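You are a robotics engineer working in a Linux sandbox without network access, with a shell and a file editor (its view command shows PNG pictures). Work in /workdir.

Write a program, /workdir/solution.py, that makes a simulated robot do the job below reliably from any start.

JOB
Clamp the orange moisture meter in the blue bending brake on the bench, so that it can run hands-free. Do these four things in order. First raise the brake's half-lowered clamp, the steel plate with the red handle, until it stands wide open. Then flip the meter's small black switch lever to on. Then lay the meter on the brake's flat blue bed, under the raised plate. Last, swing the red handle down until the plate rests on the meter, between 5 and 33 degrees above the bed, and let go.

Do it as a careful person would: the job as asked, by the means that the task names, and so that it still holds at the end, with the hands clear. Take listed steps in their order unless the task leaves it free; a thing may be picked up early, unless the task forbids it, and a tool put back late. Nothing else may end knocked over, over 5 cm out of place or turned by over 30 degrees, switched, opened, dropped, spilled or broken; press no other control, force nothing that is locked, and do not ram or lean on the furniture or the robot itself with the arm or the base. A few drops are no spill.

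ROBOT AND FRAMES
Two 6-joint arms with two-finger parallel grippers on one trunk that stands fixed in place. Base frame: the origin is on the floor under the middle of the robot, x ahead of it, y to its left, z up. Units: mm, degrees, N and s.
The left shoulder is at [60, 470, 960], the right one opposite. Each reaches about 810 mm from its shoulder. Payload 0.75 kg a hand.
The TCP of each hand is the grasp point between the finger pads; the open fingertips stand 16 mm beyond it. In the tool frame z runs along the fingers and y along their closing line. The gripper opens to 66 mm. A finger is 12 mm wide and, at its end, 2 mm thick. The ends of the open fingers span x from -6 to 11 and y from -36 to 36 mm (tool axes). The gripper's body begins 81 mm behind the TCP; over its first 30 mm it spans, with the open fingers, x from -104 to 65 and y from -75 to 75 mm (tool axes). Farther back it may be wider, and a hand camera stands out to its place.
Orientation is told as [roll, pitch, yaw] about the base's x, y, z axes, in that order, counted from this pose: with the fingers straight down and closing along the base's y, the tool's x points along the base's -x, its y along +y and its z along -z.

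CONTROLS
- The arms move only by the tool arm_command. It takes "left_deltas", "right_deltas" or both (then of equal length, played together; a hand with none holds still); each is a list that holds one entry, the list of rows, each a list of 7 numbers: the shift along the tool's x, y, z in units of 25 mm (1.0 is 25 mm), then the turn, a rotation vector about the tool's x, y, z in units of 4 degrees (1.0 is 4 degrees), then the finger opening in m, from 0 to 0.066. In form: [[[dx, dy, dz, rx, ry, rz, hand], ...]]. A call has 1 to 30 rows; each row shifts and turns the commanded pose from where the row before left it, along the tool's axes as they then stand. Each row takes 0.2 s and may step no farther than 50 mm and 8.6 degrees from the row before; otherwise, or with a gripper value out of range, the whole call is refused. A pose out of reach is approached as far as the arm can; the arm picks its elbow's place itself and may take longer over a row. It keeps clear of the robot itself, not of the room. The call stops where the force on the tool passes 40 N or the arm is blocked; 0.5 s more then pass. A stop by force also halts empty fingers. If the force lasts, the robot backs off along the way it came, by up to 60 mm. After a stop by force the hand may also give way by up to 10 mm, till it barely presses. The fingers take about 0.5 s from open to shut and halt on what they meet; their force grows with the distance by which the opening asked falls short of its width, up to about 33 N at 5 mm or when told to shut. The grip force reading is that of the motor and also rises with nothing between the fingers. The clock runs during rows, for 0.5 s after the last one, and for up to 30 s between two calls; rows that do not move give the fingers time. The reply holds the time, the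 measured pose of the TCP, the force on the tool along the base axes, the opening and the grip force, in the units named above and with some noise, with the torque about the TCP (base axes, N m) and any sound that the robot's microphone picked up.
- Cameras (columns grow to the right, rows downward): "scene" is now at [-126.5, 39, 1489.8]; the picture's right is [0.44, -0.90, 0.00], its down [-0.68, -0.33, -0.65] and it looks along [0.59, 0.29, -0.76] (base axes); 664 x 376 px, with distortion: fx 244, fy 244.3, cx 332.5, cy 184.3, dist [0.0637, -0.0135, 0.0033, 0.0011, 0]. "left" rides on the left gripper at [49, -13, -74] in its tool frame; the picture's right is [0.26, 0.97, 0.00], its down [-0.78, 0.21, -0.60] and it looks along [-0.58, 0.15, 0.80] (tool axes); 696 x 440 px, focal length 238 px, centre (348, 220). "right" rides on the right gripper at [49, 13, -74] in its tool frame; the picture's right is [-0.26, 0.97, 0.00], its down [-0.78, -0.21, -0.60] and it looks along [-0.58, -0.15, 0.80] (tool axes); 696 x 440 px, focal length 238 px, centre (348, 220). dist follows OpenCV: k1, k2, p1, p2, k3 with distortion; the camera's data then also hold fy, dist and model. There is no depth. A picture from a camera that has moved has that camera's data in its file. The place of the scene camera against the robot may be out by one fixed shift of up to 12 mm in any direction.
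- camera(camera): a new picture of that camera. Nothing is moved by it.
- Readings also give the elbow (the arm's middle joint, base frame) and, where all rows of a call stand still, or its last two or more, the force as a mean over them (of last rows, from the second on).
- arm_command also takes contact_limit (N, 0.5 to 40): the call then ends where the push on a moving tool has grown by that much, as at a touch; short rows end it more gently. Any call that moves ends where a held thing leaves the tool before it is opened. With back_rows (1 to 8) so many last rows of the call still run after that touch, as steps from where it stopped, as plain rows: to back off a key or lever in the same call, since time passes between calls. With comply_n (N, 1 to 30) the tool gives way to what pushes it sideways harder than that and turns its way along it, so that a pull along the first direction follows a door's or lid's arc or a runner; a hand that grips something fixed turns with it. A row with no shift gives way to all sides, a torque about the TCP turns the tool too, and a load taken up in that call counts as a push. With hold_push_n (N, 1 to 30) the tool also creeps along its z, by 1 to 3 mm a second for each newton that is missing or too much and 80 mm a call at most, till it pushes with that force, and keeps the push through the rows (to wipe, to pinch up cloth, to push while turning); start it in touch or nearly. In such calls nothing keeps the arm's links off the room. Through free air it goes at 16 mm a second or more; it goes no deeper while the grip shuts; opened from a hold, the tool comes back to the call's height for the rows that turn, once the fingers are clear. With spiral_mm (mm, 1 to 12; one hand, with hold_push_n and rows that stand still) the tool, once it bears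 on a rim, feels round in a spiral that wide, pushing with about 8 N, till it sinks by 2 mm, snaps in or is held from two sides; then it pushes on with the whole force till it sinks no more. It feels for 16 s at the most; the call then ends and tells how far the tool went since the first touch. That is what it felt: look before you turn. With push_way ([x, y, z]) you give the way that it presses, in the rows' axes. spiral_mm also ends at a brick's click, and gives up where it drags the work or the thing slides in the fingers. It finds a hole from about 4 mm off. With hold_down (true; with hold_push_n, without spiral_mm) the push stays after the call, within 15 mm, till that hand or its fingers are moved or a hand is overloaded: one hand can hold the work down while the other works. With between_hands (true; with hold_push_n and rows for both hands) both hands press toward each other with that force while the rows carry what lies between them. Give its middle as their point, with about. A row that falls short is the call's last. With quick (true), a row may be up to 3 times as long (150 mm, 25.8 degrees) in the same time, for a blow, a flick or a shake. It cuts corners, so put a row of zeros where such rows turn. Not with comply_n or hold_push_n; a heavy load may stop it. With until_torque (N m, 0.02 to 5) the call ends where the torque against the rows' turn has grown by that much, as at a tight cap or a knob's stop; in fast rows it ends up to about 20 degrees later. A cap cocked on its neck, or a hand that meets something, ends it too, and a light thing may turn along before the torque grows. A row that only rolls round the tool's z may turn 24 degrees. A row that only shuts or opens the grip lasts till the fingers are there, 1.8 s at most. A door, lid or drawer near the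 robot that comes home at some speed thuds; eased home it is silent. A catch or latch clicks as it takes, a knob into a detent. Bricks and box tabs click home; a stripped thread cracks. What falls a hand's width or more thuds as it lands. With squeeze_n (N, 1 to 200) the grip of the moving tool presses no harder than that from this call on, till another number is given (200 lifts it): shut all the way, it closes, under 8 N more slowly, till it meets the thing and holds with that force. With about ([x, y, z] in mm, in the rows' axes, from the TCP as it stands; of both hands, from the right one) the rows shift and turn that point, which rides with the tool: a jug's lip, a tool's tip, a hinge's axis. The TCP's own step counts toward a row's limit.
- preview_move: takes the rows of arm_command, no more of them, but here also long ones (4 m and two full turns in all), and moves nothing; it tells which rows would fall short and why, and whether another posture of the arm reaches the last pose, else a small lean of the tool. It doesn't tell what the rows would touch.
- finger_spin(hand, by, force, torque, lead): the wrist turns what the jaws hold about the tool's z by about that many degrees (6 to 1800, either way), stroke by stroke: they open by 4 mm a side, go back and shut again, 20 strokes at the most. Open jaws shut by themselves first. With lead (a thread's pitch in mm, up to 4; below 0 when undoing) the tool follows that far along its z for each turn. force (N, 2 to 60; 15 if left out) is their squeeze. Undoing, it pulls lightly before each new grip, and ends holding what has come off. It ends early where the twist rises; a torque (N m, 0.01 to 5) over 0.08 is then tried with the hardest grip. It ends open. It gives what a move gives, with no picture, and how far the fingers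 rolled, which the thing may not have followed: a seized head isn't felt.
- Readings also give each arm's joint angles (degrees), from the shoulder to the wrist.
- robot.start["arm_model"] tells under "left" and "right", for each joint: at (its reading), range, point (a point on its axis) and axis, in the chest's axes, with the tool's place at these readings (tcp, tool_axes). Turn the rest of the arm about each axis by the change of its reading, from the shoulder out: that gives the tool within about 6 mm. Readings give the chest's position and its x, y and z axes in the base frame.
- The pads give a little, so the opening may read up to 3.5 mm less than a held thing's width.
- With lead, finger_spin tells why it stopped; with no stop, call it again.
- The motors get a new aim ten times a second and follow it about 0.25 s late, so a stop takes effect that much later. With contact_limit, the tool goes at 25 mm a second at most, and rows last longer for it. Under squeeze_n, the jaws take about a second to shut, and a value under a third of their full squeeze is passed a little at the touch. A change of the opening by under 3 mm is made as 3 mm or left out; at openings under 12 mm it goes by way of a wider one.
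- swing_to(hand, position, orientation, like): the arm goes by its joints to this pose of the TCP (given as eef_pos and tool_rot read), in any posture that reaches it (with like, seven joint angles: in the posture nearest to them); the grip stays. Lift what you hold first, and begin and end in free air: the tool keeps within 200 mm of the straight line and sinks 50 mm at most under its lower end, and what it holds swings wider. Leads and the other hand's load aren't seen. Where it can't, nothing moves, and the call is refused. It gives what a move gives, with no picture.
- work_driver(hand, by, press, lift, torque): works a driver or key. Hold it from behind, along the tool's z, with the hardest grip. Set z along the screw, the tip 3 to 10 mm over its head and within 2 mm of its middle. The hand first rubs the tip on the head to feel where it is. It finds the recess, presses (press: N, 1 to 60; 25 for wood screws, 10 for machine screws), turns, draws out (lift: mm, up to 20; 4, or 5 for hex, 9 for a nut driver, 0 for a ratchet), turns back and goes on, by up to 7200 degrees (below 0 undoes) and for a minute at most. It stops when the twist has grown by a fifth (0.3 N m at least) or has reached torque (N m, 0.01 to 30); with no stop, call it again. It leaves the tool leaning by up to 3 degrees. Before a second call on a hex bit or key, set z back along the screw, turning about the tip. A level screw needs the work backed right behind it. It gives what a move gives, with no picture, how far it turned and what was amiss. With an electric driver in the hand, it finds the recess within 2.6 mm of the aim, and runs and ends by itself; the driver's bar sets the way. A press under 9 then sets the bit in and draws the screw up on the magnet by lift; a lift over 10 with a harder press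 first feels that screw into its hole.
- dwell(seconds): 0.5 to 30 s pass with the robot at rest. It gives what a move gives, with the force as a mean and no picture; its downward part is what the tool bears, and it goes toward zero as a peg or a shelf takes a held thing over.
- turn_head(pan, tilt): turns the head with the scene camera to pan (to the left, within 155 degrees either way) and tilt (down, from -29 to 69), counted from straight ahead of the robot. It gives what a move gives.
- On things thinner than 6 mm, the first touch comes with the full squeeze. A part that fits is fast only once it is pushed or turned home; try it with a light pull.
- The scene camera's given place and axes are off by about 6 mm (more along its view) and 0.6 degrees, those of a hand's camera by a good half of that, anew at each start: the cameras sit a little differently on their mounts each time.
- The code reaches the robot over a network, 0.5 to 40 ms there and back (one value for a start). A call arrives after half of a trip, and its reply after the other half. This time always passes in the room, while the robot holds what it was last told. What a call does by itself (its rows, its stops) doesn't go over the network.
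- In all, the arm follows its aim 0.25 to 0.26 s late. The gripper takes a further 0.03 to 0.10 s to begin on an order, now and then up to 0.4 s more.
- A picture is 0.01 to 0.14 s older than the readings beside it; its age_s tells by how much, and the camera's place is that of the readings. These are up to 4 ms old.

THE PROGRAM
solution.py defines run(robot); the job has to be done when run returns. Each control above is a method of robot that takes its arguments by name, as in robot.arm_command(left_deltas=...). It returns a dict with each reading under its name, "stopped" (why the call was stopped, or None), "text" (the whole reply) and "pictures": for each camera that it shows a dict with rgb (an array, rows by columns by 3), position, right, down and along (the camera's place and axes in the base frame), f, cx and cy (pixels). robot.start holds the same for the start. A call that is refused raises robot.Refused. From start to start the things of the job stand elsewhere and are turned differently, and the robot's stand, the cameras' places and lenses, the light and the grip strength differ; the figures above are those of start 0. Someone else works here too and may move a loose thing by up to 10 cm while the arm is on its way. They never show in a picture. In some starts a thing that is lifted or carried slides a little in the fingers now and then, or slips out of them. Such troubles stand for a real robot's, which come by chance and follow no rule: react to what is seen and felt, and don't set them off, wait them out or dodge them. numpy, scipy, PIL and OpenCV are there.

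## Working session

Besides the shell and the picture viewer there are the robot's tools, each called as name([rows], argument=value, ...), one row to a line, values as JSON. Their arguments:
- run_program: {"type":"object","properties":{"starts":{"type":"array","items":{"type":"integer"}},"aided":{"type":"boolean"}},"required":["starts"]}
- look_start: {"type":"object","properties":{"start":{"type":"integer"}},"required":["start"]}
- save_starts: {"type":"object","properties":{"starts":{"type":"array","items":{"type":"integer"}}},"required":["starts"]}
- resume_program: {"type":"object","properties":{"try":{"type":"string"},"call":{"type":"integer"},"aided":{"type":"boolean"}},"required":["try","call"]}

Start 0 reads:
time_s: 0.0
left_eef_pos: [300.5, 470.1, 1158.3]
left_tool_rot: [0.0, 0.4, -0.1]
left_force: [0.3, 0.8, 0.8]
left_wrist_torque: [0.0, -0.02, -0.03]
left_opening: 65.9
left_grasp_force: 0.0
left_joint angles: [-0.1, -19.2, 0.0, 90.7, 0.0, 108.9, -0.2]
left_elbow: [16.9, 470.1, 1262.9]
right_eef_pos: [300.8, -470.5, 1158.0]
right_tool_rot: [-0.1, 0.4, 0.1]
right_force: [0.1, 0.1, -0.3]
right_wrist_torque: [-0.02, 0.02, 0.01]
right_opening: 65.9
right_grasp_force: 0.1
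right_joint angles: [-0.1, -19.2, 0.0, 90.8, -0.1, 108.9, -0.2]
right_elbow: [17.9, -470.1, 1262.9]
chest position: [0.0, -0.1, 959.8]
chest axes: [[1.0, 0.0, 0.0], [0.0, 1.0, 0.0], [0.0, 0.0, 1.0]]
head pan, tilt: [25.9, 49.1]
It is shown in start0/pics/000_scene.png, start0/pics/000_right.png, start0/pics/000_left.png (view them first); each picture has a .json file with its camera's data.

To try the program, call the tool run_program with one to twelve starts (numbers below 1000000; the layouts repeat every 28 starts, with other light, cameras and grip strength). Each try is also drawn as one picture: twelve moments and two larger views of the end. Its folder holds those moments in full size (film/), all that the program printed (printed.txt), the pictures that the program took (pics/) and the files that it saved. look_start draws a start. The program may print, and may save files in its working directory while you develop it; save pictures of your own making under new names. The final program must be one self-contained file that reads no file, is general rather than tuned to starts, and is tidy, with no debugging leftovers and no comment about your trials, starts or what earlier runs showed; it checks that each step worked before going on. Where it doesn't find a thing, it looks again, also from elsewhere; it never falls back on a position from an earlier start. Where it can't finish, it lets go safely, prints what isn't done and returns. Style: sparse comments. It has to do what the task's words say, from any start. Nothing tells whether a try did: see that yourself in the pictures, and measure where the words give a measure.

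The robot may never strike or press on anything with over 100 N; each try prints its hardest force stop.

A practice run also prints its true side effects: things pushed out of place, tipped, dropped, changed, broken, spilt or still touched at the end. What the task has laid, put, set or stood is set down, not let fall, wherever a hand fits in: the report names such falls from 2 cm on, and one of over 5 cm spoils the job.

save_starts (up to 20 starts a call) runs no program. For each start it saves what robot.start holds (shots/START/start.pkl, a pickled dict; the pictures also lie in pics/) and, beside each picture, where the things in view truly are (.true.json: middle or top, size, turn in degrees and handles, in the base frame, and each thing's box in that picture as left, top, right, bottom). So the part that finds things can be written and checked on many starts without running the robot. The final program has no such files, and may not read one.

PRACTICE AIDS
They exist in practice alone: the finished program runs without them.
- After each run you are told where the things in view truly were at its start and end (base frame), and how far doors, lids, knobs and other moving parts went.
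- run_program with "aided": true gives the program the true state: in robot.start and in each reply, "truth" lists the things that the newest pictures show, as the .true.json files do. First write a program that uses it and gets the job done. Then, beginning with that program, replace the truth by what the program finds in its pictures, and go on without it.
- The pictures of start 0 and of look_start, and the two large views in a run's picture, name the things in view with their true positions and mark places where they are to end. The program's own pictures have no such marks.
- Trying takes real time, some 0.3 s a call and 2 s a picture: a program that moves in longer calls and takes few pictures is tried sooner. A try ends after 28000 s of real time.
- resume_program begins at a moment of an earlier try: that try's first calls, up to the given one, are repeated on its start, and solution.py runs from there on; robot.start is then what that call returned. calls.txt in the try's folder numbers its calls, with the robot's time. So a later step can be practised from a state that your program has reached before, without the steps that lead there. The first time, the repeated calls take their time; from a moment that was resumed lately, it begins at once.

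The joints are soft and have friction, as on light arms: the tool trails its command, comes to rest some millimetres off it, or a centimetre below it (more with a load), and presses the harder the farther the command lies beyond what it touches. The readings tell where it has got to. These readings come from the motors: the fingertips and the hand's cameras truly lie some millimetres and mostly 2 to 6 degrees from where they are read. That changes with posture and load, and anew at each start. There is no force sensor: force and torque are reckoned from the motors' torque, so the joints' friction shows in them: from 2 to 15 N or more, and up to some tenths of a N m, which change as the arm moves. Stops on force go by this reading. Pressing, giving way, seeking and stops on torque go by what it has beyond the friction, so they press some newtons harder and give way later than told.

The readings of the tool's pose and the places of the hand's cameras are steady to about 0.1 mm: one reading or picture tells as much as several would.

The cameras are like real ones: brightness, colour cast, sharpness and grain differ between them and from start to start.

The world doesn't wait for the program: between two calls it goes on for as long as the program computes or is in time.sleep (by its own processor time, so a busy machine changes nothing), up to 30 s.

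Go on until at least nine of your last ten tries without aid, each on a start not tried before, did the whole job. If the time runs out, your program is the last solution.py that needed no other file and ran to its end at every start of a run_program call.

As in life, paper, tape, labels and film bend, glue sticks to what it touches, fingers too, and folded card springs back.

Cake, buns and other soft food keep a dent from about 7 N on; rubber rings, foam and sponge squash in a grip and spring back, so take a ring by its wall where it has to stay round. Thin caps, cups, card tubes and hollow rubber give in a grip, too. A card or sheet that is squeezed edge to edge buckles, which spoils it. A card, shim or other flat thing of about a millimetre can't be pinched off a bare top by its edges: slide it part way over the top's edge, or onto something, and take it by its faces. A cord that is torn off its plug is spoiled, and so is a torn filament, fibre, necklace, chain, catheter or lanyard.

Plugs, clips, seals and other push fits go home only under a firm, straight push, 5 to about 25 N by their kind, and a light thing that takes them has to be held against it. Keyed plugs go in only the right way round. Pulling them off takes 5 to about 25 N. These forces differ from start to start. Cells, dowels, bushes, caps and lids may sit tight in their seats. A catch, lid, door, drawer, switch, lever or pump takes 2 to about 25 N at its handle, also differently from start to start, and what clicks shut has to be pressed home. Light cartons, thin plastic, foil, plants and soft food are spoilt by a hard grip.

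```bash
cd /workdir; ls -laR . | head -50; cat start0/pics/*.json; nproc; free -g; python3 -V; pip list 2>/dev/null | head -50
```

```text
.:
total 16
drwxr-xr-x  4 agent agent 4096 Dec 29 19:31 .
drwxr-xr-x 22 root  root  4096 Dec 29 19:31 ..
drwxr-xr-x  2 agent agent 4096 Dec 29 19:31 pics
drwxr-xr-x  3 agent agent 4096 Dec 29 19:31 start0

./pics:
total 8
drwxr-xr-x 2 agent agent 4096 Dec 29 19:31 .
drwxr-xr-x 4 agent agent 4096 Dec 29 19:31 ..

./start0:
total 12
drwxr-xr-x 3 agent agent 4096 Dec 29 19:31 .
drwxr-xr-x 4 agent agent 4096 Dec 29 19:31 ..
drwxr-xr-x 2 agent agent 4096 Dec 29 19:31 pics

./start0/pics:
total 1140
drwxr-xr-x 2 agent agent   4096 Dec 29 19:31 .
drwxr-xr-x 3 agent agent   4096 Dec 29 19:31 ..
-rw-r--r-- 1 agent agent    196 Jan  1  1970 000_left.json
-rw-r--r-- 1 agent agent 419531 Jan  1  1970 000_left.png
-rw-r--r-- 1 agent agent    199 Jan  1  1970 000_right.json
-rw-r--r-- 1 agent agent 364306 Jan  1  1970 000_right.png
-rw-r--r-- 1 agent agent    271 Jan  1  1970 000_scene.json
-rw-r--r-- 1 agent agent 358362 Jan  1  1970 000_scene.png
{"position": [253.1, 457.3, 1232.5], "right": [-0.2524, 0.9676, 0.0006], "down": [0.7809, 0.2033, 0.5906], "along": [0.5714, 0.1496, -0.8069], "f": 238.1, "cx": 348.0, "cy": 220.0, "age_s": 0.036}{"position": [252.2, -456.7, 1233.2], "right": [0.2563, 0.9665, -0.0033], "down": [0.7798, -0.2048, 0.5916], "along": [0.5712, -0.1543, -0.8061], "f": 238.1, "cx": 348.0, "cy": 220.0, "age_s": 0.036}{"position": [-126.5, 39.0, 1489.8], "right": [0.4365, -0.8997, 0.0], "down": [-0.6802, -0.33, -0.6546], "along": [0.5889, 0.2857, -0.756], "f": 244.0, "cx": 332.5, "cy": 184.3, "fy": 244.3, "dist": [0.0637, -0.0135, 0.0033, 0.0011, 0], "model": "radial", "age_s": 0.045}2
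               total        used        free      shared  buff/cache   available
Mem:               3           0           3           0           0           3
Swap:              0           0           0
Python 3.13.15
```

View /workdir/start0/pics/000_scene.png

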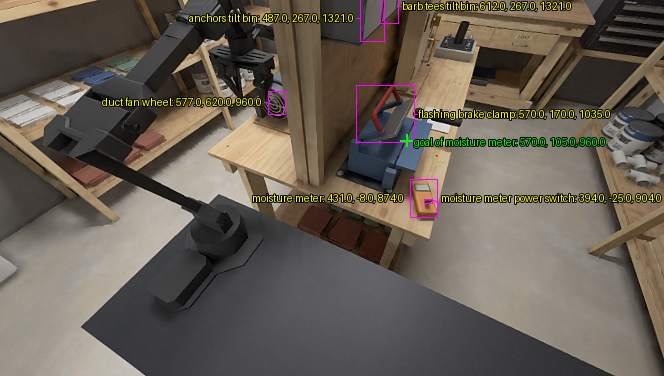

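View /workdir/start0/pics/000_left.png

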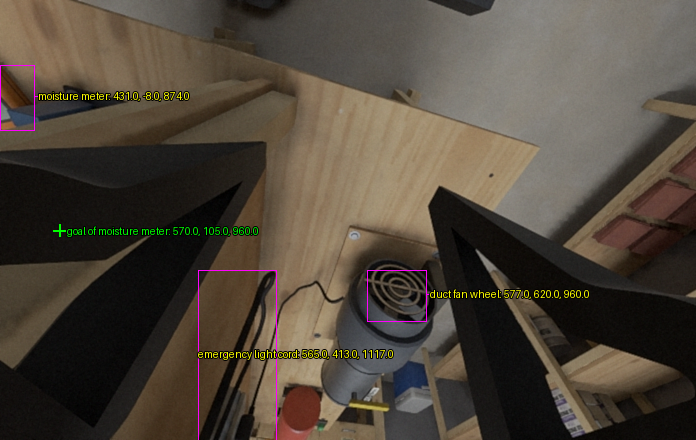

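View /workdir/start0/pics/000_right.png

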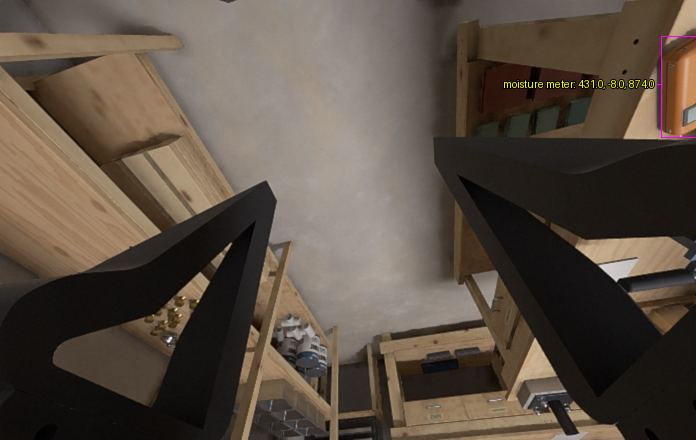

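save_starts(starts=[0,1,2,3,4,5,6,7,8,9,10,11,12,13])

```text
shots/0: start.pkl, pics/000_scene.true.json, pics/000_right.true.json, pics/000_left.true.json
shots/1: start.pkl, pics/000_scene.true.json, pics/000_right.true.json, pics/000_left.true.json
shots/2: start.pkl, pics/000_scene.true.json, pics/000_right.true.json, pics/000_left.true.json
shots/3: start.pkl, pics/000_scene.true.json, pics/000_right.true.json, pics/000_left.true.json
shots/4: start.pkl, pics/000_scene.true.json, pics/000_right.true.json, pics/000_left.true.json
shots/5: start.pkl, pics/000_scene.true.json, pics/000_right.true.json, pics/000_left.true.json
shots/6: start.pkl, pics/000_scene.true.json, pics/000_right.true.json, pics/000_left.true.json
shots/7: start.pkl, pics/000_scene.true.json, pics/000_right.true.json, pics/000_left.true.json
shots/8: start.pkl, pics/000_scene.true.json, pics/000_right.true.json, pics/000_left.true.json
shots/9: start.pkl, pics/000_scene.true.json, pics/000_right.true.json, pics/000_left.true.json
shots/10: start.pkl, pics/000_scene.true.json, pics/000_right.true.json, pics/000_left.true.json
shots/11: start.pkl, pics/000_scene.true.json, pics/000_right.true.json, pics/000_left.true.json
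shots/12: start.pkl, pics/000_scene.true.json, pics/000_right.true.json, pics/000_left.true.json
shots/13: start.pkl, pics/000_scene.true.json, pics/000_right.true.json, pics/000_left.true.json
```

look_start(start=1)

```text
time_s: 0.0
left_eef_pos: [300.2, 470.0, 1158.3]
left_tool_rot: [0.1, 0.3, -0.1]
left_force: [-0.4, 0.3, 0.3]
left_wrist_torque: [0.0, -0.03, -0.02]
left_opening: 66.0
left_grasp_force: 0.0
left_joint angles: [0.0, -19.3, 0.0, 90.7, -0.1, 108.9, -0.2]
left_elbow: [17.0, 470.2, 1263.0]
right_eef_pos: [300.4, -470.2, 1158.2]
right_tool_rot: [0.0, 0.4, 0.1]
right_force: [0.0, 0.2, -0.4]
right_wrist_torque: [-0.03, -0.06, -0.01]
right_opening: 66.0
right_grasp_force: 0.1
right_joint angles: [0.0, -19.3, 0.0, 90.8, 0.0, 108.9, -0.2]
right_elbow: [17.1, -470.1, 1262.9]
chest position: [0.1, 0.2, 960.1]
chest axes: [[1.0, 0.0, 0.0], [0.0, 1.0, 0.0], [0.0, 0.0, 1.0]]
head pan, tilt: [21.4, 40.2]
pictures: runs/002_start1/pics/000_scene.png, runs/002_start1/pics/000_right.png, runs/002_start1/pics/000_left.png
```

save_starts(starts=[14,15,16,17,18,19,20,21,22,23,24,25,26,27])

```text
shots/14: start.pkl, pics/000_scene.true.json, pics/000_right.true.json, pics/000_left.true.json
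shots/15: start.pkl, pics/000_scene.true.json, pics/000_right.true.json, pics/000_left.true.json
shots/16: start.pkl, pics/000_scene.true.json, pics/000_right.true.json, pics/000_left.true.json
shots/17: start.pkl, pics/000_scene.true.json, pics/000_right.true.json, pics/000_left.true.json
shots/18: start.pkl, pics/000_scene.true.json, pics/000_right.true.json, pics/000_left.true.json
shots/19: start.pkl, pics/000_scene.true.json, pics/000_right.true.json, pics/000_left.true.json
shots/20: start.pkl, pics/000_scene.true.json, pics/000_right.true.json, pics/000_left.true.json
shots/21: start.pkl, pics/000_scene.true.json, pics/000_right.true.json, pics/000_left.true.json
shots/22: start.pkl, pics/000_scene.true.json, pics/000_right.true.json, pics/000_left.true.json
shots/23: start.pkl, pics/000_scene.true.json, pics/000_right.true.json, pics/000_left.true.json
shots/24: start.pkl, pics/000_scene.true.json, pics/000_right.true.json, pics/000_left.true.json
shots/25: start.pkl, pics/000_scene.true.json, pics/000_right.true.json, pics/000_left.true.json
shots/26: start.pkl, pics/000_scene.true.json, pics/000_right.true.json, pics/000_left.true.json
shots/27: start.pkl, pics/000_scene.true.json, pics/000_right.true.json, pics/000_left.true.json
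```

```bash
cd /workdir; ls shots/0/pics; cat shots/0/pics/*.true.json; python3 -c "
import pickle,pprint
d=pickle.load(open('shots/0/start.pkl','rb'))
for k,v in d.items():
    if k=='pictures':
        for c,p in v.items(): print(c,{a:(b if a!='rgb' else b.shape) for a,b in p.items()})
    else: print(k,':',v)
"; python3 -c "
import numpy, scipy, cv2, PIL; print(numpy.__version__, scipy.__version__, cv2.__version__, PIL.__version__)
import matplotlib"
```

```text
000_left.json
000_left.png
000_left.true.json
000_right.json
000_right.png
000_right.true.json
000_scene.json
000_scene.png
000_scene.true.json
{"time_s": 0.0, "things": [{"name": "flashing brake clamp", "centre": [570.0, 170.0, 1035.0], "handles": [[570.0, 199.0, 1078.0]], "moves": "turns", "axis": [-1.0, 0.0, 0.0], "pivot": [570.0, 235.0, 981.0], "now": 35.0, "shut_open": [0.0, 85.0]}, {"name": "moisture meter power switch", "centre": [394.0, -25.0, 904.0], "handles": [[390.0, -27.0, 912.0]], "moves": "turns", "axis": [-0.41, 0.91, 0.0], "pivot": [399.0, -22.0, 890.0], "now": -0.0, "shut_open": [0.0, 50.0]}, {"name": "moisture meter", "centre": [431.0, -8.0, 874.0], "size": [56.0, 143.0, 28.0], "yaw": -66.0, "tilt": 0, "foot_top_z": [860.0, 888.0], "box": [0, 65, 34, 130]}, {"name": "flashing brake bed", "top": [570.0, 105.0, 960.0], "size": [180.0, 132.0], "yaw": 0.0}, {"name": "emergency light cord", "centre": [565.0, 413.0, 1117.0], "corners": [[648.0, 405.0, 1146.0], [469.0, 422.0, 1171.0], [469.0, 422.0, 1155.0], [650.0, 401.0, 1279.0]], "top_z": 1279.0, "box": [198, 270, 276, 440]}, {"name": "anchors tilt bin", "centre": [487.0, 267.0, 1321.0], "handles": [[488.0, 220.0, 1400.0]], "moves": "turns", "axis": [1.0, 0.0, 0.0], "pivot": [488.0, 238.0, 1279.0], "now": -0.0, "shut_open": [0.0, 42.0]}, {"name":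 "duct fan wheel", "centre": [577.0, 620.0, 960.0], "moves": "turns", "axis": [-1.0, 0.0, 0.0], "pivot": [580.0, 620.0, 960.0], "now": -0.0, "shut_open": [0.0, 360.0], "box": [367, 270, 426, 321]}, {"name": "barb tees tilt bin", "centre": [612.0, 267.0, 1321.0], "handles": [[612.0, 220.0, 1400.0]], "moves": "turns", "axis": [1.0, 0.0, 0.0], "pivot": [612.0, 238.0, 1279.0], "now": -0.0, "shut_open": [0.0, 42.0]}]}{"time_s": 0.0, "things": [{"name": "flashing brake clamp", "centre": [570.0, 170.0, 1035.0], "handles": [[570.0, 199.0, 1078.0]], "moves": "turns", "axis": [-1.0, 0.0, 0.0], "pivot": [570.0, 235.0, 981.0], "now": 35.0, "shut_open": [0.0, 85.0]}, {"name": "moisture meter power switch", "centre": [394.0, -25.0, 904.0], "handles": [[390.0, -27.0, 912.0]], "moves": "turns", "axis": [-0.41, 0.91, 0.0], "pivot": [399.0, -22.0, 890.0], "now": -0.0, "shut_open": [0.0, 50.0]}, {"name": "moisture meter", "centre": [431.0, -8.0, 874.0], "size": [56.0, 143.0, 28.0], "yaw": -66.0, "tilt": 0, "foot_top_z": [860.0, 888.0], "box": [661, 36, 696, 137]}, {"name": "flashing brake bed", "top": [570.0, 105.0, 960.0], "size": [180.0, 132.0], "yaw": 0.0}, {"name": "emergency light cord", "centre": [565.0, 413.0, 1117.0], "corners": [[648.0, 405.0, 1146.0], [469.0, 422.0, 1171.0], [469.0, 422.0, 1155.0], [650.0, 401.0, 1279.0]], "top_z": 1279.0}, {"name": "anchors tilt bin", "centre": [487.0, 267.0, 1321.0], "handles": [[488.0, 220.0, 1400.0]], "moves": "turns", "axis": [1.0, 0.0, 0.0], "pivot": [488.0, 238.0, 1279.0], "now": -0.0, "shut_open": [0.0, 42.0]}, {"name": "duct fan wheel", "centre": [577.0, 620.0, 960.0], "moves": "turns", "axis": [-1.0, 0.0, 0.0], "pivot": [580.0, 620.0, 960.0], "now": -0.0, "shut_open": [0.0, 360.0]}, {"name": "barb tees tilt bin", "centre": [612.0, 267.0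, 1321.0], "handles": [[612.0, 220.0, 1400.0]], "moves": "turns", "axis": [1.0, 0.0, 0.0], "pivot": [612.0, 238.0, 1279.0], "now": -0.0, "shut_open": [0.0, 42.0]}]}{"time_s": 0.0, "things": [{"name": "flashing brake clamp", "centre": [570.0, 170.0, 1035.0], "handles": [[570.0, 199.0, 1078.0]], "moves": "turns", "axis": [-1.0, 0.0, 0.0], "pivot": [570.0, 235.0, 981.0], "now": 35.0, "shut_open": [0.0, 85.0], "box": [356, 85, 414, 142]}, {"name": "moisture meter power switch", "centre": [394.0, -25.0, 904.0], "handles": [[390.0, -27.0, 912.0]], "moves": "turns", "axis": [-0.41, 0.91, 0.0], "pivot": [399.0, -22.0, 890.0], "now": -0.0, "shut_open": [0.0, 50.0], "box": [424, 199, 432, 203]}, {"name": "moisture meter", "centre": [431.0, -8.0, 874.0], "size": [56.0, 143.0, 28.0], "yaw": -66.0, "tilt": 0, "foot_top_z": [860.0, 888.0], "box": [410, 179, 437, 217]}, {"name": "flashing brake bed", "top": [570.0, 105.0, 960.0], "size": [180.0, 132.0], "yaw": 0.0}, {"name": "emergency light cord", "centre": [565.0, 413.0, 1117.0], "corners": [[648.0, 405.0, 1146.0], [469.0, 422.0, 1171.0], [469.0, 422.0, 1155.0], [650.0, 401.0, 1279.0]], "top_z": 1279.0}, {"name": "anchors tilt bin", "centre": [487.0, 267.0, 1321.0], "handles": [[488.0, 220.0, 1400.0]], "moves": "turns", "axis": [1.0, 0.0, 0.0], "pivot": [488.0, 238.0, 1279.0], "now": -0.0, "shut_open": [0.0, 42.0], "box": [360, -6, 384, 41]}, {"name": "duct fan wheel", "centre": [577.0, 620.0, 960.0], "moves": "turns", "axis": [-1.0, 0.0, 0.0], "pivot": [580.0, 620.0, 960.0], "now": -0.0, "shut_open": [0.0, 360.0], "box": [268, 91, 285, 114]}, {"name": "barb tees tilt bin", "centre": [612.0, 267.0, 1321.0], "handles": [[612.0, 220.0, 1400.0]], "moves": "turns", "axis": [1.0, 0.0, 0.0], "pivot": [612.0, 238.0, 1279.0], "now": -0.0, "shut_open":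 [0.0, 42.0], "box": [380, -6, 398, 23]}]}stopped : None
text : time_s: 0.0
left_eef_pos: [300.5, 470.1, 1158.3]
left_tool_rot: [0.0, 0.4, -0.1]
left_force: [0.3, 0.8, 0.8]
left_wrist_torque: [0.0, -0.02, -0.03]
left_opening: 65.9
left_grasp_force: 0.0
left_joint angles: [-0.1, -19.2, 0.0, 90.7, 0.0, 108.9, -0.2]
left_elbow: [16.9, 470.1, 1262.9]
right_eef_pos: [300.8, -470.5, 1158.0]
right_tool_rot: [-0.1, 0.4, 0.1]
right_force: [0.1, 0.1, -0.3]
right_wrist_torque: [-0.02, 0.02, 0.01]
right_opening: 65.9
right_grasp_force: 0.1
right_joint angles: [-0.1, -19.2, 0.0, 90.8, -0.1, 108.9, -0.2]
right_elbow: [17.9, -470.1, 1262.9]
chest position: [0.0, -0.1, 959.8]
chest axes: [[1.0, 0.0, 0.0], [0.0, 1.0, 0.0], [0.0, 0.0, 1.0]]
head pan, tilt: [25.9, 49.1]
time_s : 0.0
left_eef_pos : [300.5, 470.1, 1158.3]
left_tool_rot : [0.0, 0.4, -0.1]
left_force : [0.3, 0.8, 0.8]
left_wrist_torque : [0.0, -0.02, -0.03]
left_opening : 65.9
left_grasp_force : 0.0
left_joint angles : [-0.1, -19.2, 0.0, 90.7, 0.0, 108.9, -0.2]
left_elbow : [16.9, 470.1, 1262.9]
right_eef_pos : [300.8, -470.5, 1158.0]
right_tool_rot : [-0.1, 0.4, 0.1]
right_force : [0.1, 0.1, -0.3]
right_wrist_torque : [-0.02, 0.02, 0.01]
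right_opening : 65.9
right_grasp_force : 0.1
right_joint angles : [-0.1, -19.2, 0.0, 90.8, -0.1, 108.9, -0.2]
right_elbow : [17.9, -470.1, 1262.9]
chest position : [0.0, -0.1, 959.8]
chest axes : [[1.0, 0.0, 0.0], [0.0, 1.0, 0.0], [0.0, 0.0, 1.0]]
head pan, tilt : [25.9, 49.1]
scene {'position': array([-126.5,   39. , 1489.8]), 'right': array([ 0.4365, -0.8997,  0.    ]), 'down': array([-0.6802, -0.33  , -0.6546]), 'along': array([ 0.5889,  0.2857, -0.756 ]), 'f': 244.0, 'cx': 332.5, 'cy': 184.3, 'fy': 244.3, 'dist': array([ 0.0637, -0.0135,  0.0033,  0.0011,  0.    ]), 'model': 'radial', 'age_s': 0.045, 'rgb': (376, 664, 3)}
right {'position': array([ 252.2, -456.7, 1233.2]), 'right': array([ 0.2563,  0.9665, -0.0033]), 'down': array([ 0.7798, -0.2048,  0.5916]), 'along': array([ 0.5712, -0.1543, -0.8061]), 'f': 238.1, 'cx': 348.0, 'cy': 220.0, 'age_s': 0.036, 'rgb': (440, 696, 3)}
left {'position': array([ 253.1,  457.3, 1232.5]), 'right': array([-2.524e-01,  9.676e-01,  6.000e-04]), 'down': array([0.7809, 0.2033, 0.5906]), 'along': array([ 0.5714,  0.1496, -0.8069]), 'f': 238.1, 'cx': 348.0, 'cy': 220.0, 'age_s': 0.036, 'rgb': (440, 696, 3)}
arm_model : {'left': {'at': [-0.06, -19.23, 0.0, 90.75, 0.04, 108.93, -0.21], 'range': [[-175.0, 175.0], [-104.0, 70.0], [0.0, 0.0], [2.0, 178.0], [-175.0, 175.0], [-105.0, 126.0], [-175.0, 175.0]], 'point': [[60.0, 470.0, -48.1], [60.0, 470.0, 0.0], [60.0, 470.0, 0.0], [17.4, 470.0, 302.9], [207.1, 470.1, 366.3], [301.9, 470.2, 398.0], [301.1, 470.2, 293.2]], 'axis': [[0.0, 0.0, -1.0], [-0.001, 1.0, 0.0], [0.0, 0.0, 0.0], [-0.001, 1.0, 0.0], [-0.9484, -0.001, -0.3171], [-0.0008, 1.0, -0.0006], [0.0078, 0.0006, 1.0]], 'slides': [False, False, False, False, False, False, False], 'tcp': [300.5, 470.1, 198.3], 'tool_axes': [[-1.0, 0.002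, 0.007], [0.002, 1.0, -0.0006], [-0.007, -0.0006, -1.0]]}, 'right': {'at': [-0.06, -19.2, 0.0, 90.77, -0.06, 108.86, -0.19], 'range': [[-175.0, 175.0], [-104.0, 70.0], [0.0, 0.0], [2.0, 178.0], [-175.0, 175.0], [-105.0, 126.0], [-175.0, 175.0]], 'point': [[60.0, -470.0, -48.0], [60.0, -470.0, 0.0], [60.0, -470.0, 0.0], [17.6, -470.0, 302.9], [207.3, -470.2, 366.1], [302.2, -470.3, 397.8], [301.4, -470.4, 293.0]], 'axis': [[0.0, 0.0, 1.0], [0.0011, 1.0, 0.0], [0.0, 0.0, 0.0], [0.0011, 1.0, 0.0], [0.9487, -0.0011, 0.3162], [0.0015, 1.0, -0.001], [-0.0074, -0.001, -1.0]], 'slides': [False, False, False, False, False, False, False], 'tcp': [300.8, -470.5, 198.0], 'tool_axes': [[-1.0, -0.001, 0.0066], [-0.001, 1.0, -0.001], [-0.0066, -0.001, -1.0]]}}
2.3.5 1.16.1 4.12.0 12.3.0Traceback (most recent call last):
  File "<string>", line 3, in <module>
    import matplotlib
ModuleNotFoundError: No module named 'matplotlib'
```

```bash
cd /workdir; cat > summ.py <<'E'
import json,pickle,glob
for s in range(28):
    T={}
    for c in ['left','right','scene']:
        for t in json.load(open(f'shots/{s}/pics/000_{c}.true.json'))['things']: T[t['name']]=t
    d=pickle.load(open(f'shots/{s}/start.pkl','rb'))
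    cl=T.get('flashing brake clamp');m=T.get('moisture meter');sw=T.get('moisture meter power switch');b=T.get('flashing brake bed')
    print(s,'head',d['head pan, tilt'],'cam',d['pictures']['scene']['position'],'chest',d['chest position'],'L',d['left_eef_pos'],'R',d['right_eef_pos'])
    print('   clamp',cl['pivot'],cl['axis'],cl['now'],cl['shut_open'],'h',cl['handles'],'bed',b['top'],b['size'],b['yaw'])
    print('   meter',m['centre'],m['size'],m['yaw'],m['foot_top_z'],'sw',sw['pivot'],sw['handles'],sw['axis'],sw['now'],sw['shut_open'])
    print('   ',[n for n in T if 'meter' not in n and 'brake' not in n])
E
python3 summ.py
python3 -c "
from PIL import Image
for k in range(4):
    im=Image.new('RGB',(664*3,376*3))
    for i in range(7):
        im.paste(Image.open(f'shots/{k*7+i}/pics/000_scene.png'),((i%3)*664,(i//3)*376))
    im.save(f'pics/sheet{k}.png')
"
```

```text
0 head [25.9, 49.1] cam [-126.5   39.  1489.8] chest [0.0, -0.1, 959.8] L [300.5, 470.1, 1158.3] R [300.8, -470.5, 1158.0]
   clamp [570.0, 235.0, 981.0] [-1.0, 0.0, 0.0] 35.0 [0.0, 85.0] h [[570.0, 199.0, 1078.0]] bed [570.0, 105.0, 960.0] [180.0, 132.0] 0.0
   meter [431.0, -8.0, 874.0] [56.0, 143.0, 28.0] -66.0 [860.0, 888.0] sw [399.0, -22.0, 890.0] [[390.0, -27.0, 912.0]] [-0.41, 0.91, 0.0] -0.0 [0.0, 50.0]
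    ['emergency light cord', 'anchors tilt bin', 'duct fan wheel', 'barb tees tilt bin']
1 head [21.4, 40.2] cam [-115.3   36.1 1504.5] chest [0.1, 0.2, 960.1] L [300.2, 470.0, 1158.3] R [300.4, -470.2, 1158.2]
   clamp [570.0, 185.0, 981.0] [-1.0, 0.0, 0.0] 35.0 [0.0, 85.0] h [[570.0, 149.0, 1078.0]] bed [570.0, 55.0, 960.0] [180.0, 132.0] 0.0
   meter [397.0, -40.0, 874.0] [56.0, 143.0, 28.0] -31.0 [860.0, 888.0] sw [380.0, -70.0, 890.0] [[375.0, -79.0, 912.0]] [-0.86, 0.51, 0.0] -0.0 [0.0, 50.0]
    ['emergency light cord', 'anchors tilt bin', 'duct fan wheel', 'barb tees tilt bin', 'duct fan power switch']
2 head [15.3, 46.5] cam [-117.9   24.4 1494. ] chest [-0.1, -0.1, 960.0] L [300.5, 470.7, 1158.2] R [300.5, -470.2, 1158.0]
   clamp [570.0, 235.0, 981.0] [-1.0, 0.0, 0.0] 35.0 [0.0, 85.0] h [[570.0, 199.0, 1078.0]] bed [570.0, 105.0, 960.0] [180.0, 132.0] 0.0
   meter [394.0, -2.0, 874.0] [56.0, 143.0, 28.0] 160.0 [860.0, 888.0] sw [406.0, 30.0, 890.0] [[409.0, 40.0, 912.0]] [0.94, -0.34, 0.0] -0.0 [0.0, 50.0]
    ['emergency light cord', 'anchors tilt bin', 'duct fan wheel', 'barb tees tilt bin']
3 head [16.9, 41.2] cam [-113.6   28.3 1502.7] chest [-0.1, 0.1, 960.0] L [300.4, 470.1, 1158.2] R [300.5, -470.3, 1158.6]
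   clamp [570.0, 235.0, 981.0] [-1.0, 0.0, 0.0] 35.0 [0.0, 85.0] h [[570.0, 199.0, 1078.0]] bed [570.0, 105.0, 960.0] [180.0, 132.0] 0.0
   meter [380.0, 2.0, 874.0] [56.0, 143.0, 28.0] -91.0 [860.0, 888.0] sw [346.0, 2.0, 890.0] [[336.0, 3.0, 912.0]] [0.02, 1.0, 0.0] -0.0 [0.0, 50.0]
    ['emergency light cord', 'anchors tilt bin', 'duct fan wheel', 'barb tees tilt bin']
4 head [28.0, 51.7] cam [-130.6   40.7 1485.9] chest [0.1, -0.1, 960.1] L [300.5, 469.8, 1157.6] R [300.5, -470.2, 1158.4]
   clamp [570.0, 235.0, 981.0] [-1.0, 0.0, 0.0] 35.0 [0.0, 85.0] h [[570.0, 199.0, 1078.0]] bed [570.0, 105.0, 960.0] [180.0, 132.0] 0.0
   meter [390.0, -13.0, 874.0] [56.0, 143.0, 28.0] -49.0 [860.0, 888.0] sw [364.0, -35.0, 890.0] [[356.0, -42.0, 912.0]] [-0.65, 0.76, 0.0] -0.0 [0.0, 50.0]
    ['emergency light cord', 'anchors tilt bin', 'duct fan wheel', 'barb tees tilt bin']
5 head [20.2, 44.3] cam [-118.2   32.6 1497.5] chest [-0.0, 0.1, 959.9] L [301.0, 469.6, 1158.1] R [300.3, -470.6, 1158.7]
   clamp [570.0, 235.0, 981.0] [-1.0, 0.0, 0.0] 35.0 [0.0, 85.0] h [[570.0, 199.0, 1078.0]] bed [570.0, 105.0, 960.0] [180.0, 132.0] 0.0
   meter [468.0, 5.0, 874.0] [56.0, 143.0, 28.0] 177.0 [860.0, 888.0] sw [469.0, 39.0, 890.0] [[470.0, 49.0, 912.0]] [1.0, -0.04, 0.0] -0.0 [0.0, 50.0]
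    ['emergency light cord', 'anchors tilt bin', 'duct fan wheel', 'barb tees tilt bin']
6 head [17.2, 41.1] cam [-113.7   28.8 1502.9] chest [0.1, 0.0, 960.1] L [300.2, 469.6, 1158.1] R [300.5, -470.1, 1158.6]
   clamp [570.0, 235.0, 981.0] [-1.0, 0.0, 0.0] 35.0 [0.0, 85.0] h [[570.0, 199.0, 1078.0]] bed [570.0, 105.0, 960.0] [180.0, 132.0] 0.0
   meter [421.0, 29.0, 874.0] [56.0, 143.0, 28.0] -105.0 [860.0, 888.0] sw [388.0, 38.0, 890.0] [[378.0, 41.0, 912.0]] [0.26, 0.97, 0.0] -0.0 [0.0, 50.0]
    ['emergency light cord', 'anchors tilt bin', 'duct fan wheel', 'barb tees tilt bin']
7 head [4.9, 44.6] cam [-112.9    8.  1497.1] chest [-0.1, -0.1, 960.0] L [300.4, 470.4, 1158.0] R [300.2, -470.7, 1158.3]
   clamp [620.0, 235.0, 981.0] [-1.0, 0.0, 0.0] 35.0 [0.0, 85.0] h [[620.0, 199.0, 1078.0]] bed [620.0, 105.0, 960.0] [180.0, 132.0] 0.0
   meter [422.0, -16.0, 874.0] [56.0, 143.0, 28.0] -74.0 [860.0, 888.0] sw [389.0, -26.0, 890.0] [[379.0, -29.0, 912.0]] [-0.28, 0.96, 0.0] -0.0 [0.0, 50.0]
    ['emergency light cord', 'anchors tilt bin', 'duct fan wheel', 'barb tees tilt bin']
8 head [21.5, 37.2] cam [-113.    37.  1509.8] chest [-0.2, 0.0, 960.0] L [300.7, 469.9, 1157.7] R [300.5, -469.6, 1158.5]
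   clamp [570.0, 235.0, 981.0] [-1.0, 0.0, 0.0] 35.0 [0.0, 85.0] h [[570.0, 199.0, 1078.0]] bed [570.0, 105.0, 960.0] [180.0, 132.0] 0.0
   meter [417.0, -18.0, 874.0] [56.0, 143.0, 28.0] 83.0 [860.0, 888.0] sw [451.0, -22.0, 890.0] [[461.0, -24.0, 912.0]] [-0.12, -0.99, 0.0] -0.0 [0.0, 50.0]
    ['emergency light cord', 'anchors tilt bin', 'duct fan wheel', 'barb tees tilt bin']
9 head [4.8, 44.4] cam [-112.8    7.9 1497.5] chest [-0.0, -0.2, 960.2] L [300.2, 469.7, 1157.9] R [300.9, -470.5, 1158.3]
   clamp [570.0, 235.0, 981.0] [-1.0, 0.0, 0.0] 35.0 [0.0, 85.0] h [[570.0, 199.0, 1078.0]] bed [570.0, 105.0, 960.0] [180.0, 132.0] 0.0
   meter [379.0, 4.0, 874.0] [56.0, 143.0, 28.0] -9.0 [860.0, 888.0] sw [373.0, -30.0, 890.0] [[372.0, -40.0, 912.0]] [-0.99, 0.16, 0.0] -0.0 [0.0, 50.0]
    ['emergency light cord', 'anchors tilt bin', 'duct fan wheel', 'barb tees tilt bin']
10 head [28.4, 37.3] cam [-118.2   48.  1509.5] chest [0.1, 0.1, 959.9] L [300.6, 470.4, 1158.6] R [300.7, -470.2, 1158.7]
   clamp [570.0, 235.0, 981.0] [-1.0, 0.0, 0.0] 35.0 [0.0, 85.0] h [[570.0, 199.0, 1078.0]] bed [570.0, 105.0, 960.0] [180.0, 132.0] 0.0
   meter [380.0, 5.0, 874.0] [56.0, 143.0, 28.0] -114.0 [860.0, 888.0] sw [348.0, 19.0, 890.0] [[339.0, 23.0, 912.0]] [0.4, 0.91, 0.0] -0.0 [0.0, 50.0]
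    ['emergency light cord', 'anchors tilt bin', 'duct fan wheel', 'barb tees tilt bin']
11 head [14.7, 41.7] cam [-113.1   24.7 1501.9] chest [0.1, -0.1, 959.9] L [300.3, 470.0, 1158.0] R [300.4, -470.3, 1158.3]
   clamp [570.0, 235.0, 981.0] [-1.0, 0.0, 0.0] 35.0 [0.0, 85.0] h [[570.0, 199.0, 1078.0]] bed [570.0, 105.0, 960.0] [180.0, 132.0] 0.0
   meter [383.0, 21.0, 874.0] [56.0, 143.0, 28.0] 64.0 [860.0, 888.0] sw [414.0, 6.0, 890.0] [[423.0, 1.0, 912.0]] [-0.44, -0.9, 0.0] -0.0 [0.0, 50.0]
    ['emergency light cord', 'anchors tilt bin', 'duct fan wheel', 'barb tees tilt bin']
12 head [13.9, 35.2] cam [-107.5   24.6 1513.2] chest [0.1, -0.0, 959.9] L [300.3, 469.7, 1157.9] R [300.5, -470.3, 1158.5]
   clamp [570.0, 185.0, 981.0] [-1.0, 0.0, 0.0] 35.0 [0.0, 85.0] h [[570.0, 149.0, 1078.0]] bed [570.0, 55.0, 960.0] [180.0, 132.0] 0.0
   meter [388.0, -39.0, 874.0] [56.0, 143.0, 28.0] -40.0 [860.0, 888.0] sw [366.0, -65.0, 890.0] [[359.0, -73.0, 912.0]] [-0.76, 0.65, 0.0] -0.0 [0.0, 50.0]
    ['emergency light cord', 'duct fan wheel', 'anchors tilt bin', 'duct fan power switch', 'barb tees tilt bin']
13 head [21.0, 39.1] cam [-114.1   35.6 1506.4] chest [-0.1, 0.1, 960.0] L [300.6, 470.4, 1157.5] R [300.4, -470.3, 1158.5]
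   clamp [620.0, 235.0, 981.0] [-1.0, 0.0, 0.0] 35.0 [0.0, 85.0] h [[620.0, 199.0, 1078.0]] bed [620.0, 105.0, 960.0] [180.0, 132.0] 0.0
   meter [481.0, 23.0, 874.0] [56.0, 143.0, 28.0] 76.0 [860.0, 888.0] sw [514.0, 14.0, 890.0] [[524.0, 12.0, 912.0]] [-0.24, -0.97, 0.0] -0.0 [0.0, 50.0]
    ['emergency light cord', 'anchors tilt bin', 'duct fan wheel', 'barb tees tilt bin']
14 head [24.0, 42.5] cam [-118.9   39.3 1500.7] chest [0.0, 0.0, 960.0] L [285.8, 551.6, 1158.0] R [300.2, -470.5, 1158.4]
   clamp [570.0, 285.0, 981.0] [-1.0, 0.0, 0.0] 35.0 [0.0, 85.0] h [[570.0, 249.0, 1078.0]] bed [570.0, 155.0, 960.0] [180.0, 132.0] 0.0
   meter [361.0, 113.0, 874.0] [56.0, 143.0, 28.0] -8.0 [860.0, 888.0] sw [356.0, 79.0, 890.0] [[355.0, 69.0, 912.0]] [-0.99, 0.13, 0.0] -0.0 [0.0, 50.0]
    ['emergency light cord', 'anchors tilt bin', 'duct fan wheel', 'barb tees tilt bin']
15 head [17.8, 44.2] cam [-116.8   29.  1497.7] chest [-0.0, 0.2, 959.9] L [300.5, 469.8, 1158.3] R [300.4, -470.6, 1158.6]
   clamp [570.0, 235.0, 981.0] [-1.0, 0.0, 0.0] 35.0 [0.0, 85.0] h [[570.0, 199.0, 1078.0]] bed [570.0, 105.0, 960.0] [180.0, 132.0] 0.0
   meter [407.0, -1.0, 874.0] [56.0, 143.0, 28.0] 113.0 [860.0, 888.0] sw [439.0, 13.0, 890.0] [[448.0, 17.0, 912.0]] [0.39, -0.92, 0.0] -0.0 [0.0, 50.0]
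    ['emergency light cord', 'anchors tilt bin', 'duct fan wheel', 'barb tees tilt bin']
16 head [-9.5, 35.1] cam [-105.8  -17.  1513.4] chest [-0.1, -0.1, 960.0] L [300.4, 470.4, 1157.8] R [300.2, -470.1, 1158.6]
   clamp [570.0, 235.0, 981.0] [-1.0, 0.0, 0.0] 35.0 [0.0, 85.0] h [[570.0, 199.0, 1078.0]] bed [570.0, 105.0, 960.0] [180.0, 132.0] 0.0
   meter [423.0, 24.0, 874.0] [56.0, 143.0, 28.0] -102.0 [860.0, 888.0] sw [390.0, 31.0, 890.0] [[380.0, 33.0, 912.0]] [0.2, 0.98, 0.0] -0.0 [0.0, 50.0]
    ['emergency light cord', 'anchors tilt bin', 'duct fan wheel', 'barb tees tilt bin']
17 head [19.4, 46.8] cam [-120.1   30.6 1493.5] chest [-0.1, -0.1, 960.0] L [300.3, 470.2, 1158.4] R [300.4, -469.7, 1158.4]
   clamp [570.0, 235.0, 981.0] [-1.0, 0.0, 0.0] 35.0 [0.0, 85.0] h [[570.0, 199.0, 1078.0]] bed [570.0, 105.0, 960.0] [180.0, 132.0] 0.0
   meter [359.0, 71.0, 874.0] [56.0, 143.0, 28.0] 11.0 [860.0, 888.0] sw [365.0, 37.0, 890.0] [[367.0, 28.0, 912.0]] [-0.98, -0.18, 0.0] -0.0 [0.0, 50.0]
    ['emergency light cord', 'anchors tilt bin', 'duct fan wheel', 'barb tees tilt bin']
18 head [3.4, 42.6] cam [-110.8    5.7 1500.5] chest [0.1, 0.1, 960.0] L [300.0, 469.6, 1157.8] R [300.7, -470.5, 1158.5]
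   clamp [620.0, 185.0, 981.0] [-1.0, 0.0, 0.0] 35.0 [0.0, 85.0] h [[620.0, 149.0, 1078.0]] bed [620.0, 55.0, 960.0] [180.0, 132.0] 0.0
   meter [402.0, -49.0, 874.0] [56.0, 143.0, 28.0] -7.0 [860.0, 888.0] sw [397.0, -83.0, 890.0] [[396.0, -93.0, 912.0]] [-0.99, 0.13, 0.0] -0.0 [0.0, 50.0]
    ['emergency light cord', 'anchors tilt bin', 'duct fan wheel']
19 head [-5.1, 43.8] cam [-112.3   -8.4 1498.3] chest [-0.1, 0.1, 960.0] L [300.7, 469.8, 1157.9] R [300.8, -469.6, 1158.0]
   clamp [570.0, 235.0, 981.0] [-1.0, 0.0, 0.0] 35.0 [0.0, 85.0] h [[570.0, 199.0, 1078.0]] bed [570.0, 105.0, 960.0] [180.0, 132.0] 0.0
   meter [406.0, -6.0, 874.0] [56.0, 143.0, 28.0] 107.0 [860.0, 888.0] sw [439.0, 4.0, 890.0] [[448.0, 7.0, 912.0]] [0.3, -0.95, 0.0] -0.0 [0.0, 50.0]
    ['emergency light cord', 'anchors tilt bin', 'duct fan wheel', 'barb tees tilt bin']
20 head [2.1, 32.7] cam [-102.8    3.7 1517.7] chest [0.1, -0.0, 960.2] L [300.1, 469.7, 1158.4] R [300.4, -469.6, 1158.4]
   clamp [570.0, 185.0, 981.0] [-1.0, 0.0, 0.0] 35.0 [0.0, 85.0] h [[570.0, 149.0, 1078.0]] bed [570.0, 55.0, 960.0] [180.0, 132.0] 0.0
   meter [449.0, -52.0, 874.0] [56.0, 143.0, 28.0] -52.0 [860.0, 888.0] sw [422.0, -73.0, 890.0] [[414.0, -80.0, 912.0]] [-0.62, 0.78, 0.0] -0.0 [0.0, 50.0]
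    ['emergency light cord', 'anchors tilt bin', 'duct fan wheel', 'duct fan power switch', 'barb tees tilt bin']
21 head [-3.2, 43.5] cam [-111.8   -5.3 1498.8] chest [-0.1, -0.1, 959.9] L [286.2, 552.1, 1158.3] R [300.8, -470.3, 1158.4]
   clamp [570.0, 285.0, 981.0] [-1.0, 0.0, 0.0] 35.0 [0.0, 85.0] h [[570.0, 249.0, 1078.0]] bed [570.0, 155.0, 960.0] [180.0, 132.0] 0.0
   meter [379.0, 60.0, 874.0] [56.0, 143.0, 28.0] -19.0 [860.0, 888.0] sw [368.0, 27.0, 890.0] [[365.0, 18.0, 912.0]] [-0.95, 0.32, 0.0] -0.0 [0.0, 50.0]
    ['emergency light cord', 'anchors tilt bin', 'duct fan wheel', 'barb tees tilt bin']
22 head [13.4, 35.6] cam [-107.5   23.7 1512.5] chest [0.1, -0.0, 960.0] L [300.1, 470.0, 1158.6] R [300.2, -469.8, 1158.5]
   clamp [570.0, 185.0, 981.0] [-1.0, 0.0, 0.0] 35.0 [0.0, 85.0] h [[570.0, 149.0, 1078.0]] bed [570.0, 55.0, 960.0] [180.0, 132.0] 0.0
   meter [444.0, -48.0, 874.0] [56.0, 143.0, 28.0] -58.0 [860.0, 888.0] sw [414.0, -66.0, 890.0] [[406.0, -71.0, 912.0]] [-0.53, 0.85, 0.0] -0.0 [0.0, 50.0]
    ['emergency light cord', 'duct fan wheel', 'anchors tilt bin', 'duct fan power switch', 'barb tees tilt bin']
23 head [-8.5, 47.2] cam [-116.3  -13.5 1492.9] chest [-0.1, -0.1, 960.0] L [300.3, 470.3, 1157.9] R [300.2, -469.7, 1158.8]
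   clamp [570.0, 185.0, 981.0] [-1.0, 0.0, 0.0] 35.0 [0.0, 85.0] h [[570.0, 149.0, 1078.0]] bed [570.0, 55.0, 960.0] [180.0, 132.0] 0.0
   meter [429.0, -37.0, 874.0] [56.0, 143.0, 28.0] -3.0 [860.0, 888.0] sw [428.0, -71.0, 890.0] [[427.0, -81.0, 912.0]] [-1.0, 0.05, 0.0] -0.0 [0.0, 50.0]
    ['emergency light cord', 'anchors tilt bin', 'duct fan wheel', 'barb tees tilt bin', 'duct fan power switch']
24 head [21.3, 32.2] cam [-109.5   38.  1518.7] chest [-0.1, -0.1, 959.8] L [300.6, 470.2, 1157.6] R [300.8, -469.7, 1158.3]
   clamp [620.0, 235.0, 981.0] [-1.0, 0.0, 0.0] 35.0 [0.0, 85.0] h [[620.0, 199.0, 1078.0]] bed [620.0, 105.0, 960.0] [180.0, 132.0] 0.0
   meter [476.0, 36.0, 874.0] [56.0, 143.0, 28.0] -75.0 [860.0, 888.0] sw [443.0, 27.0, 890.0] [[433.0, 24.0, 912.0]] [-0.26, 0.97, 0.0] -0.0 [0.0, 50.0]
    ['emergency light cord', 'anchors tilt bin', 'duct fan wheel', 'barb tees tilt bin']
25 head [-6.0, 40.6] cam [-109.4  -10.3 1503.8] chest [0.1, 0.1, 960.0] L [300.0, 469.4, 1158.1] R [300.5, -469.7, 1158.1]
   clamp [570.0, 185.0, 981.0] [-1.0, 0.0, 0.0] 35.0 [0.0, 85.0] h [[570.0, 149.0, 1078.0]] bed [570.0, 55.0, 960.0] [180.0, 132.0] 0.0
   meter [392.0, -46.0, 874.0] [56.0, 143.0, 28.0] -56.0 [860.0, 888.0] sw [364.0, -66.0, 890.0] [[355.0, -71.0, 912.0]] [-0.56, 0.83, 0.0] -0.0 [0.0, 50.0]
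    ['emergency light cord', 'duct fan wheel', 'anchors tilt bin', 'duct fan power switch', 'barb tees tilt bin']
26 head [12.9, 35.2] cam [-107.    22.8 1513.3] chest [-0.0, -0.0, 960.1] L [300.3, 470.0, 1158.0] R [300.4, -470.4, 1158.0]
   clamp [570.0, 185.0, 981.0] [-1.0, 0.0, 0.0] 35.0 [0.0, 85.0] h [[570.0, 149.0, 1078.0]] bed [570.0, 55.0, 960.0] [180.0, 132.0] 0.0
   meter [351.0, 69.0, 874.0] [56.0, 143.0, 28.0] -3.0 [860.0, 888.0] sw [350.0, 35.0, 890.0] [[349.0, 25.0, 912.0]] [-1.0, 0.05, 0.0] -0.0 [0.0, 50.0]
    ['emergency light cord', 'duct fan wheel', 'anchors tilt bin', 'duct fan power switch', 'barb tees tilt bin']
27 head [7.8, 37.5] cam [-107.1   13.7 1509.2] chest [-0.2, 0.1, 960.0] L [300.4, 469.9, 1158.3] R [300.2, -470.5, 1158.3]
   clamp [570.0, 185.0, 981.0] [-1.0, 0.0, 0.0] 35.0 [0.0, 85.0] h [[570.0, 149.0, 1078.0]] bed [570.0, 55.0, 960.0] [180.0, 132.0] 0.0
   meter [416.0, -13.0, 874.0] [56.0, 143.0, 28.0] -110.0 [860.0, 888.0] sw [384.0, -1.0, 890.0] [[374.0, 2.0, 912.0]] [0.34, 0.94, 0.0] -0.0 [0.0, 50.0]
    ['emergency light cord', 'duct fan wheel', 'anchors tilt bin', 'duct fan power switch', 'barb tees tilt bin']
```

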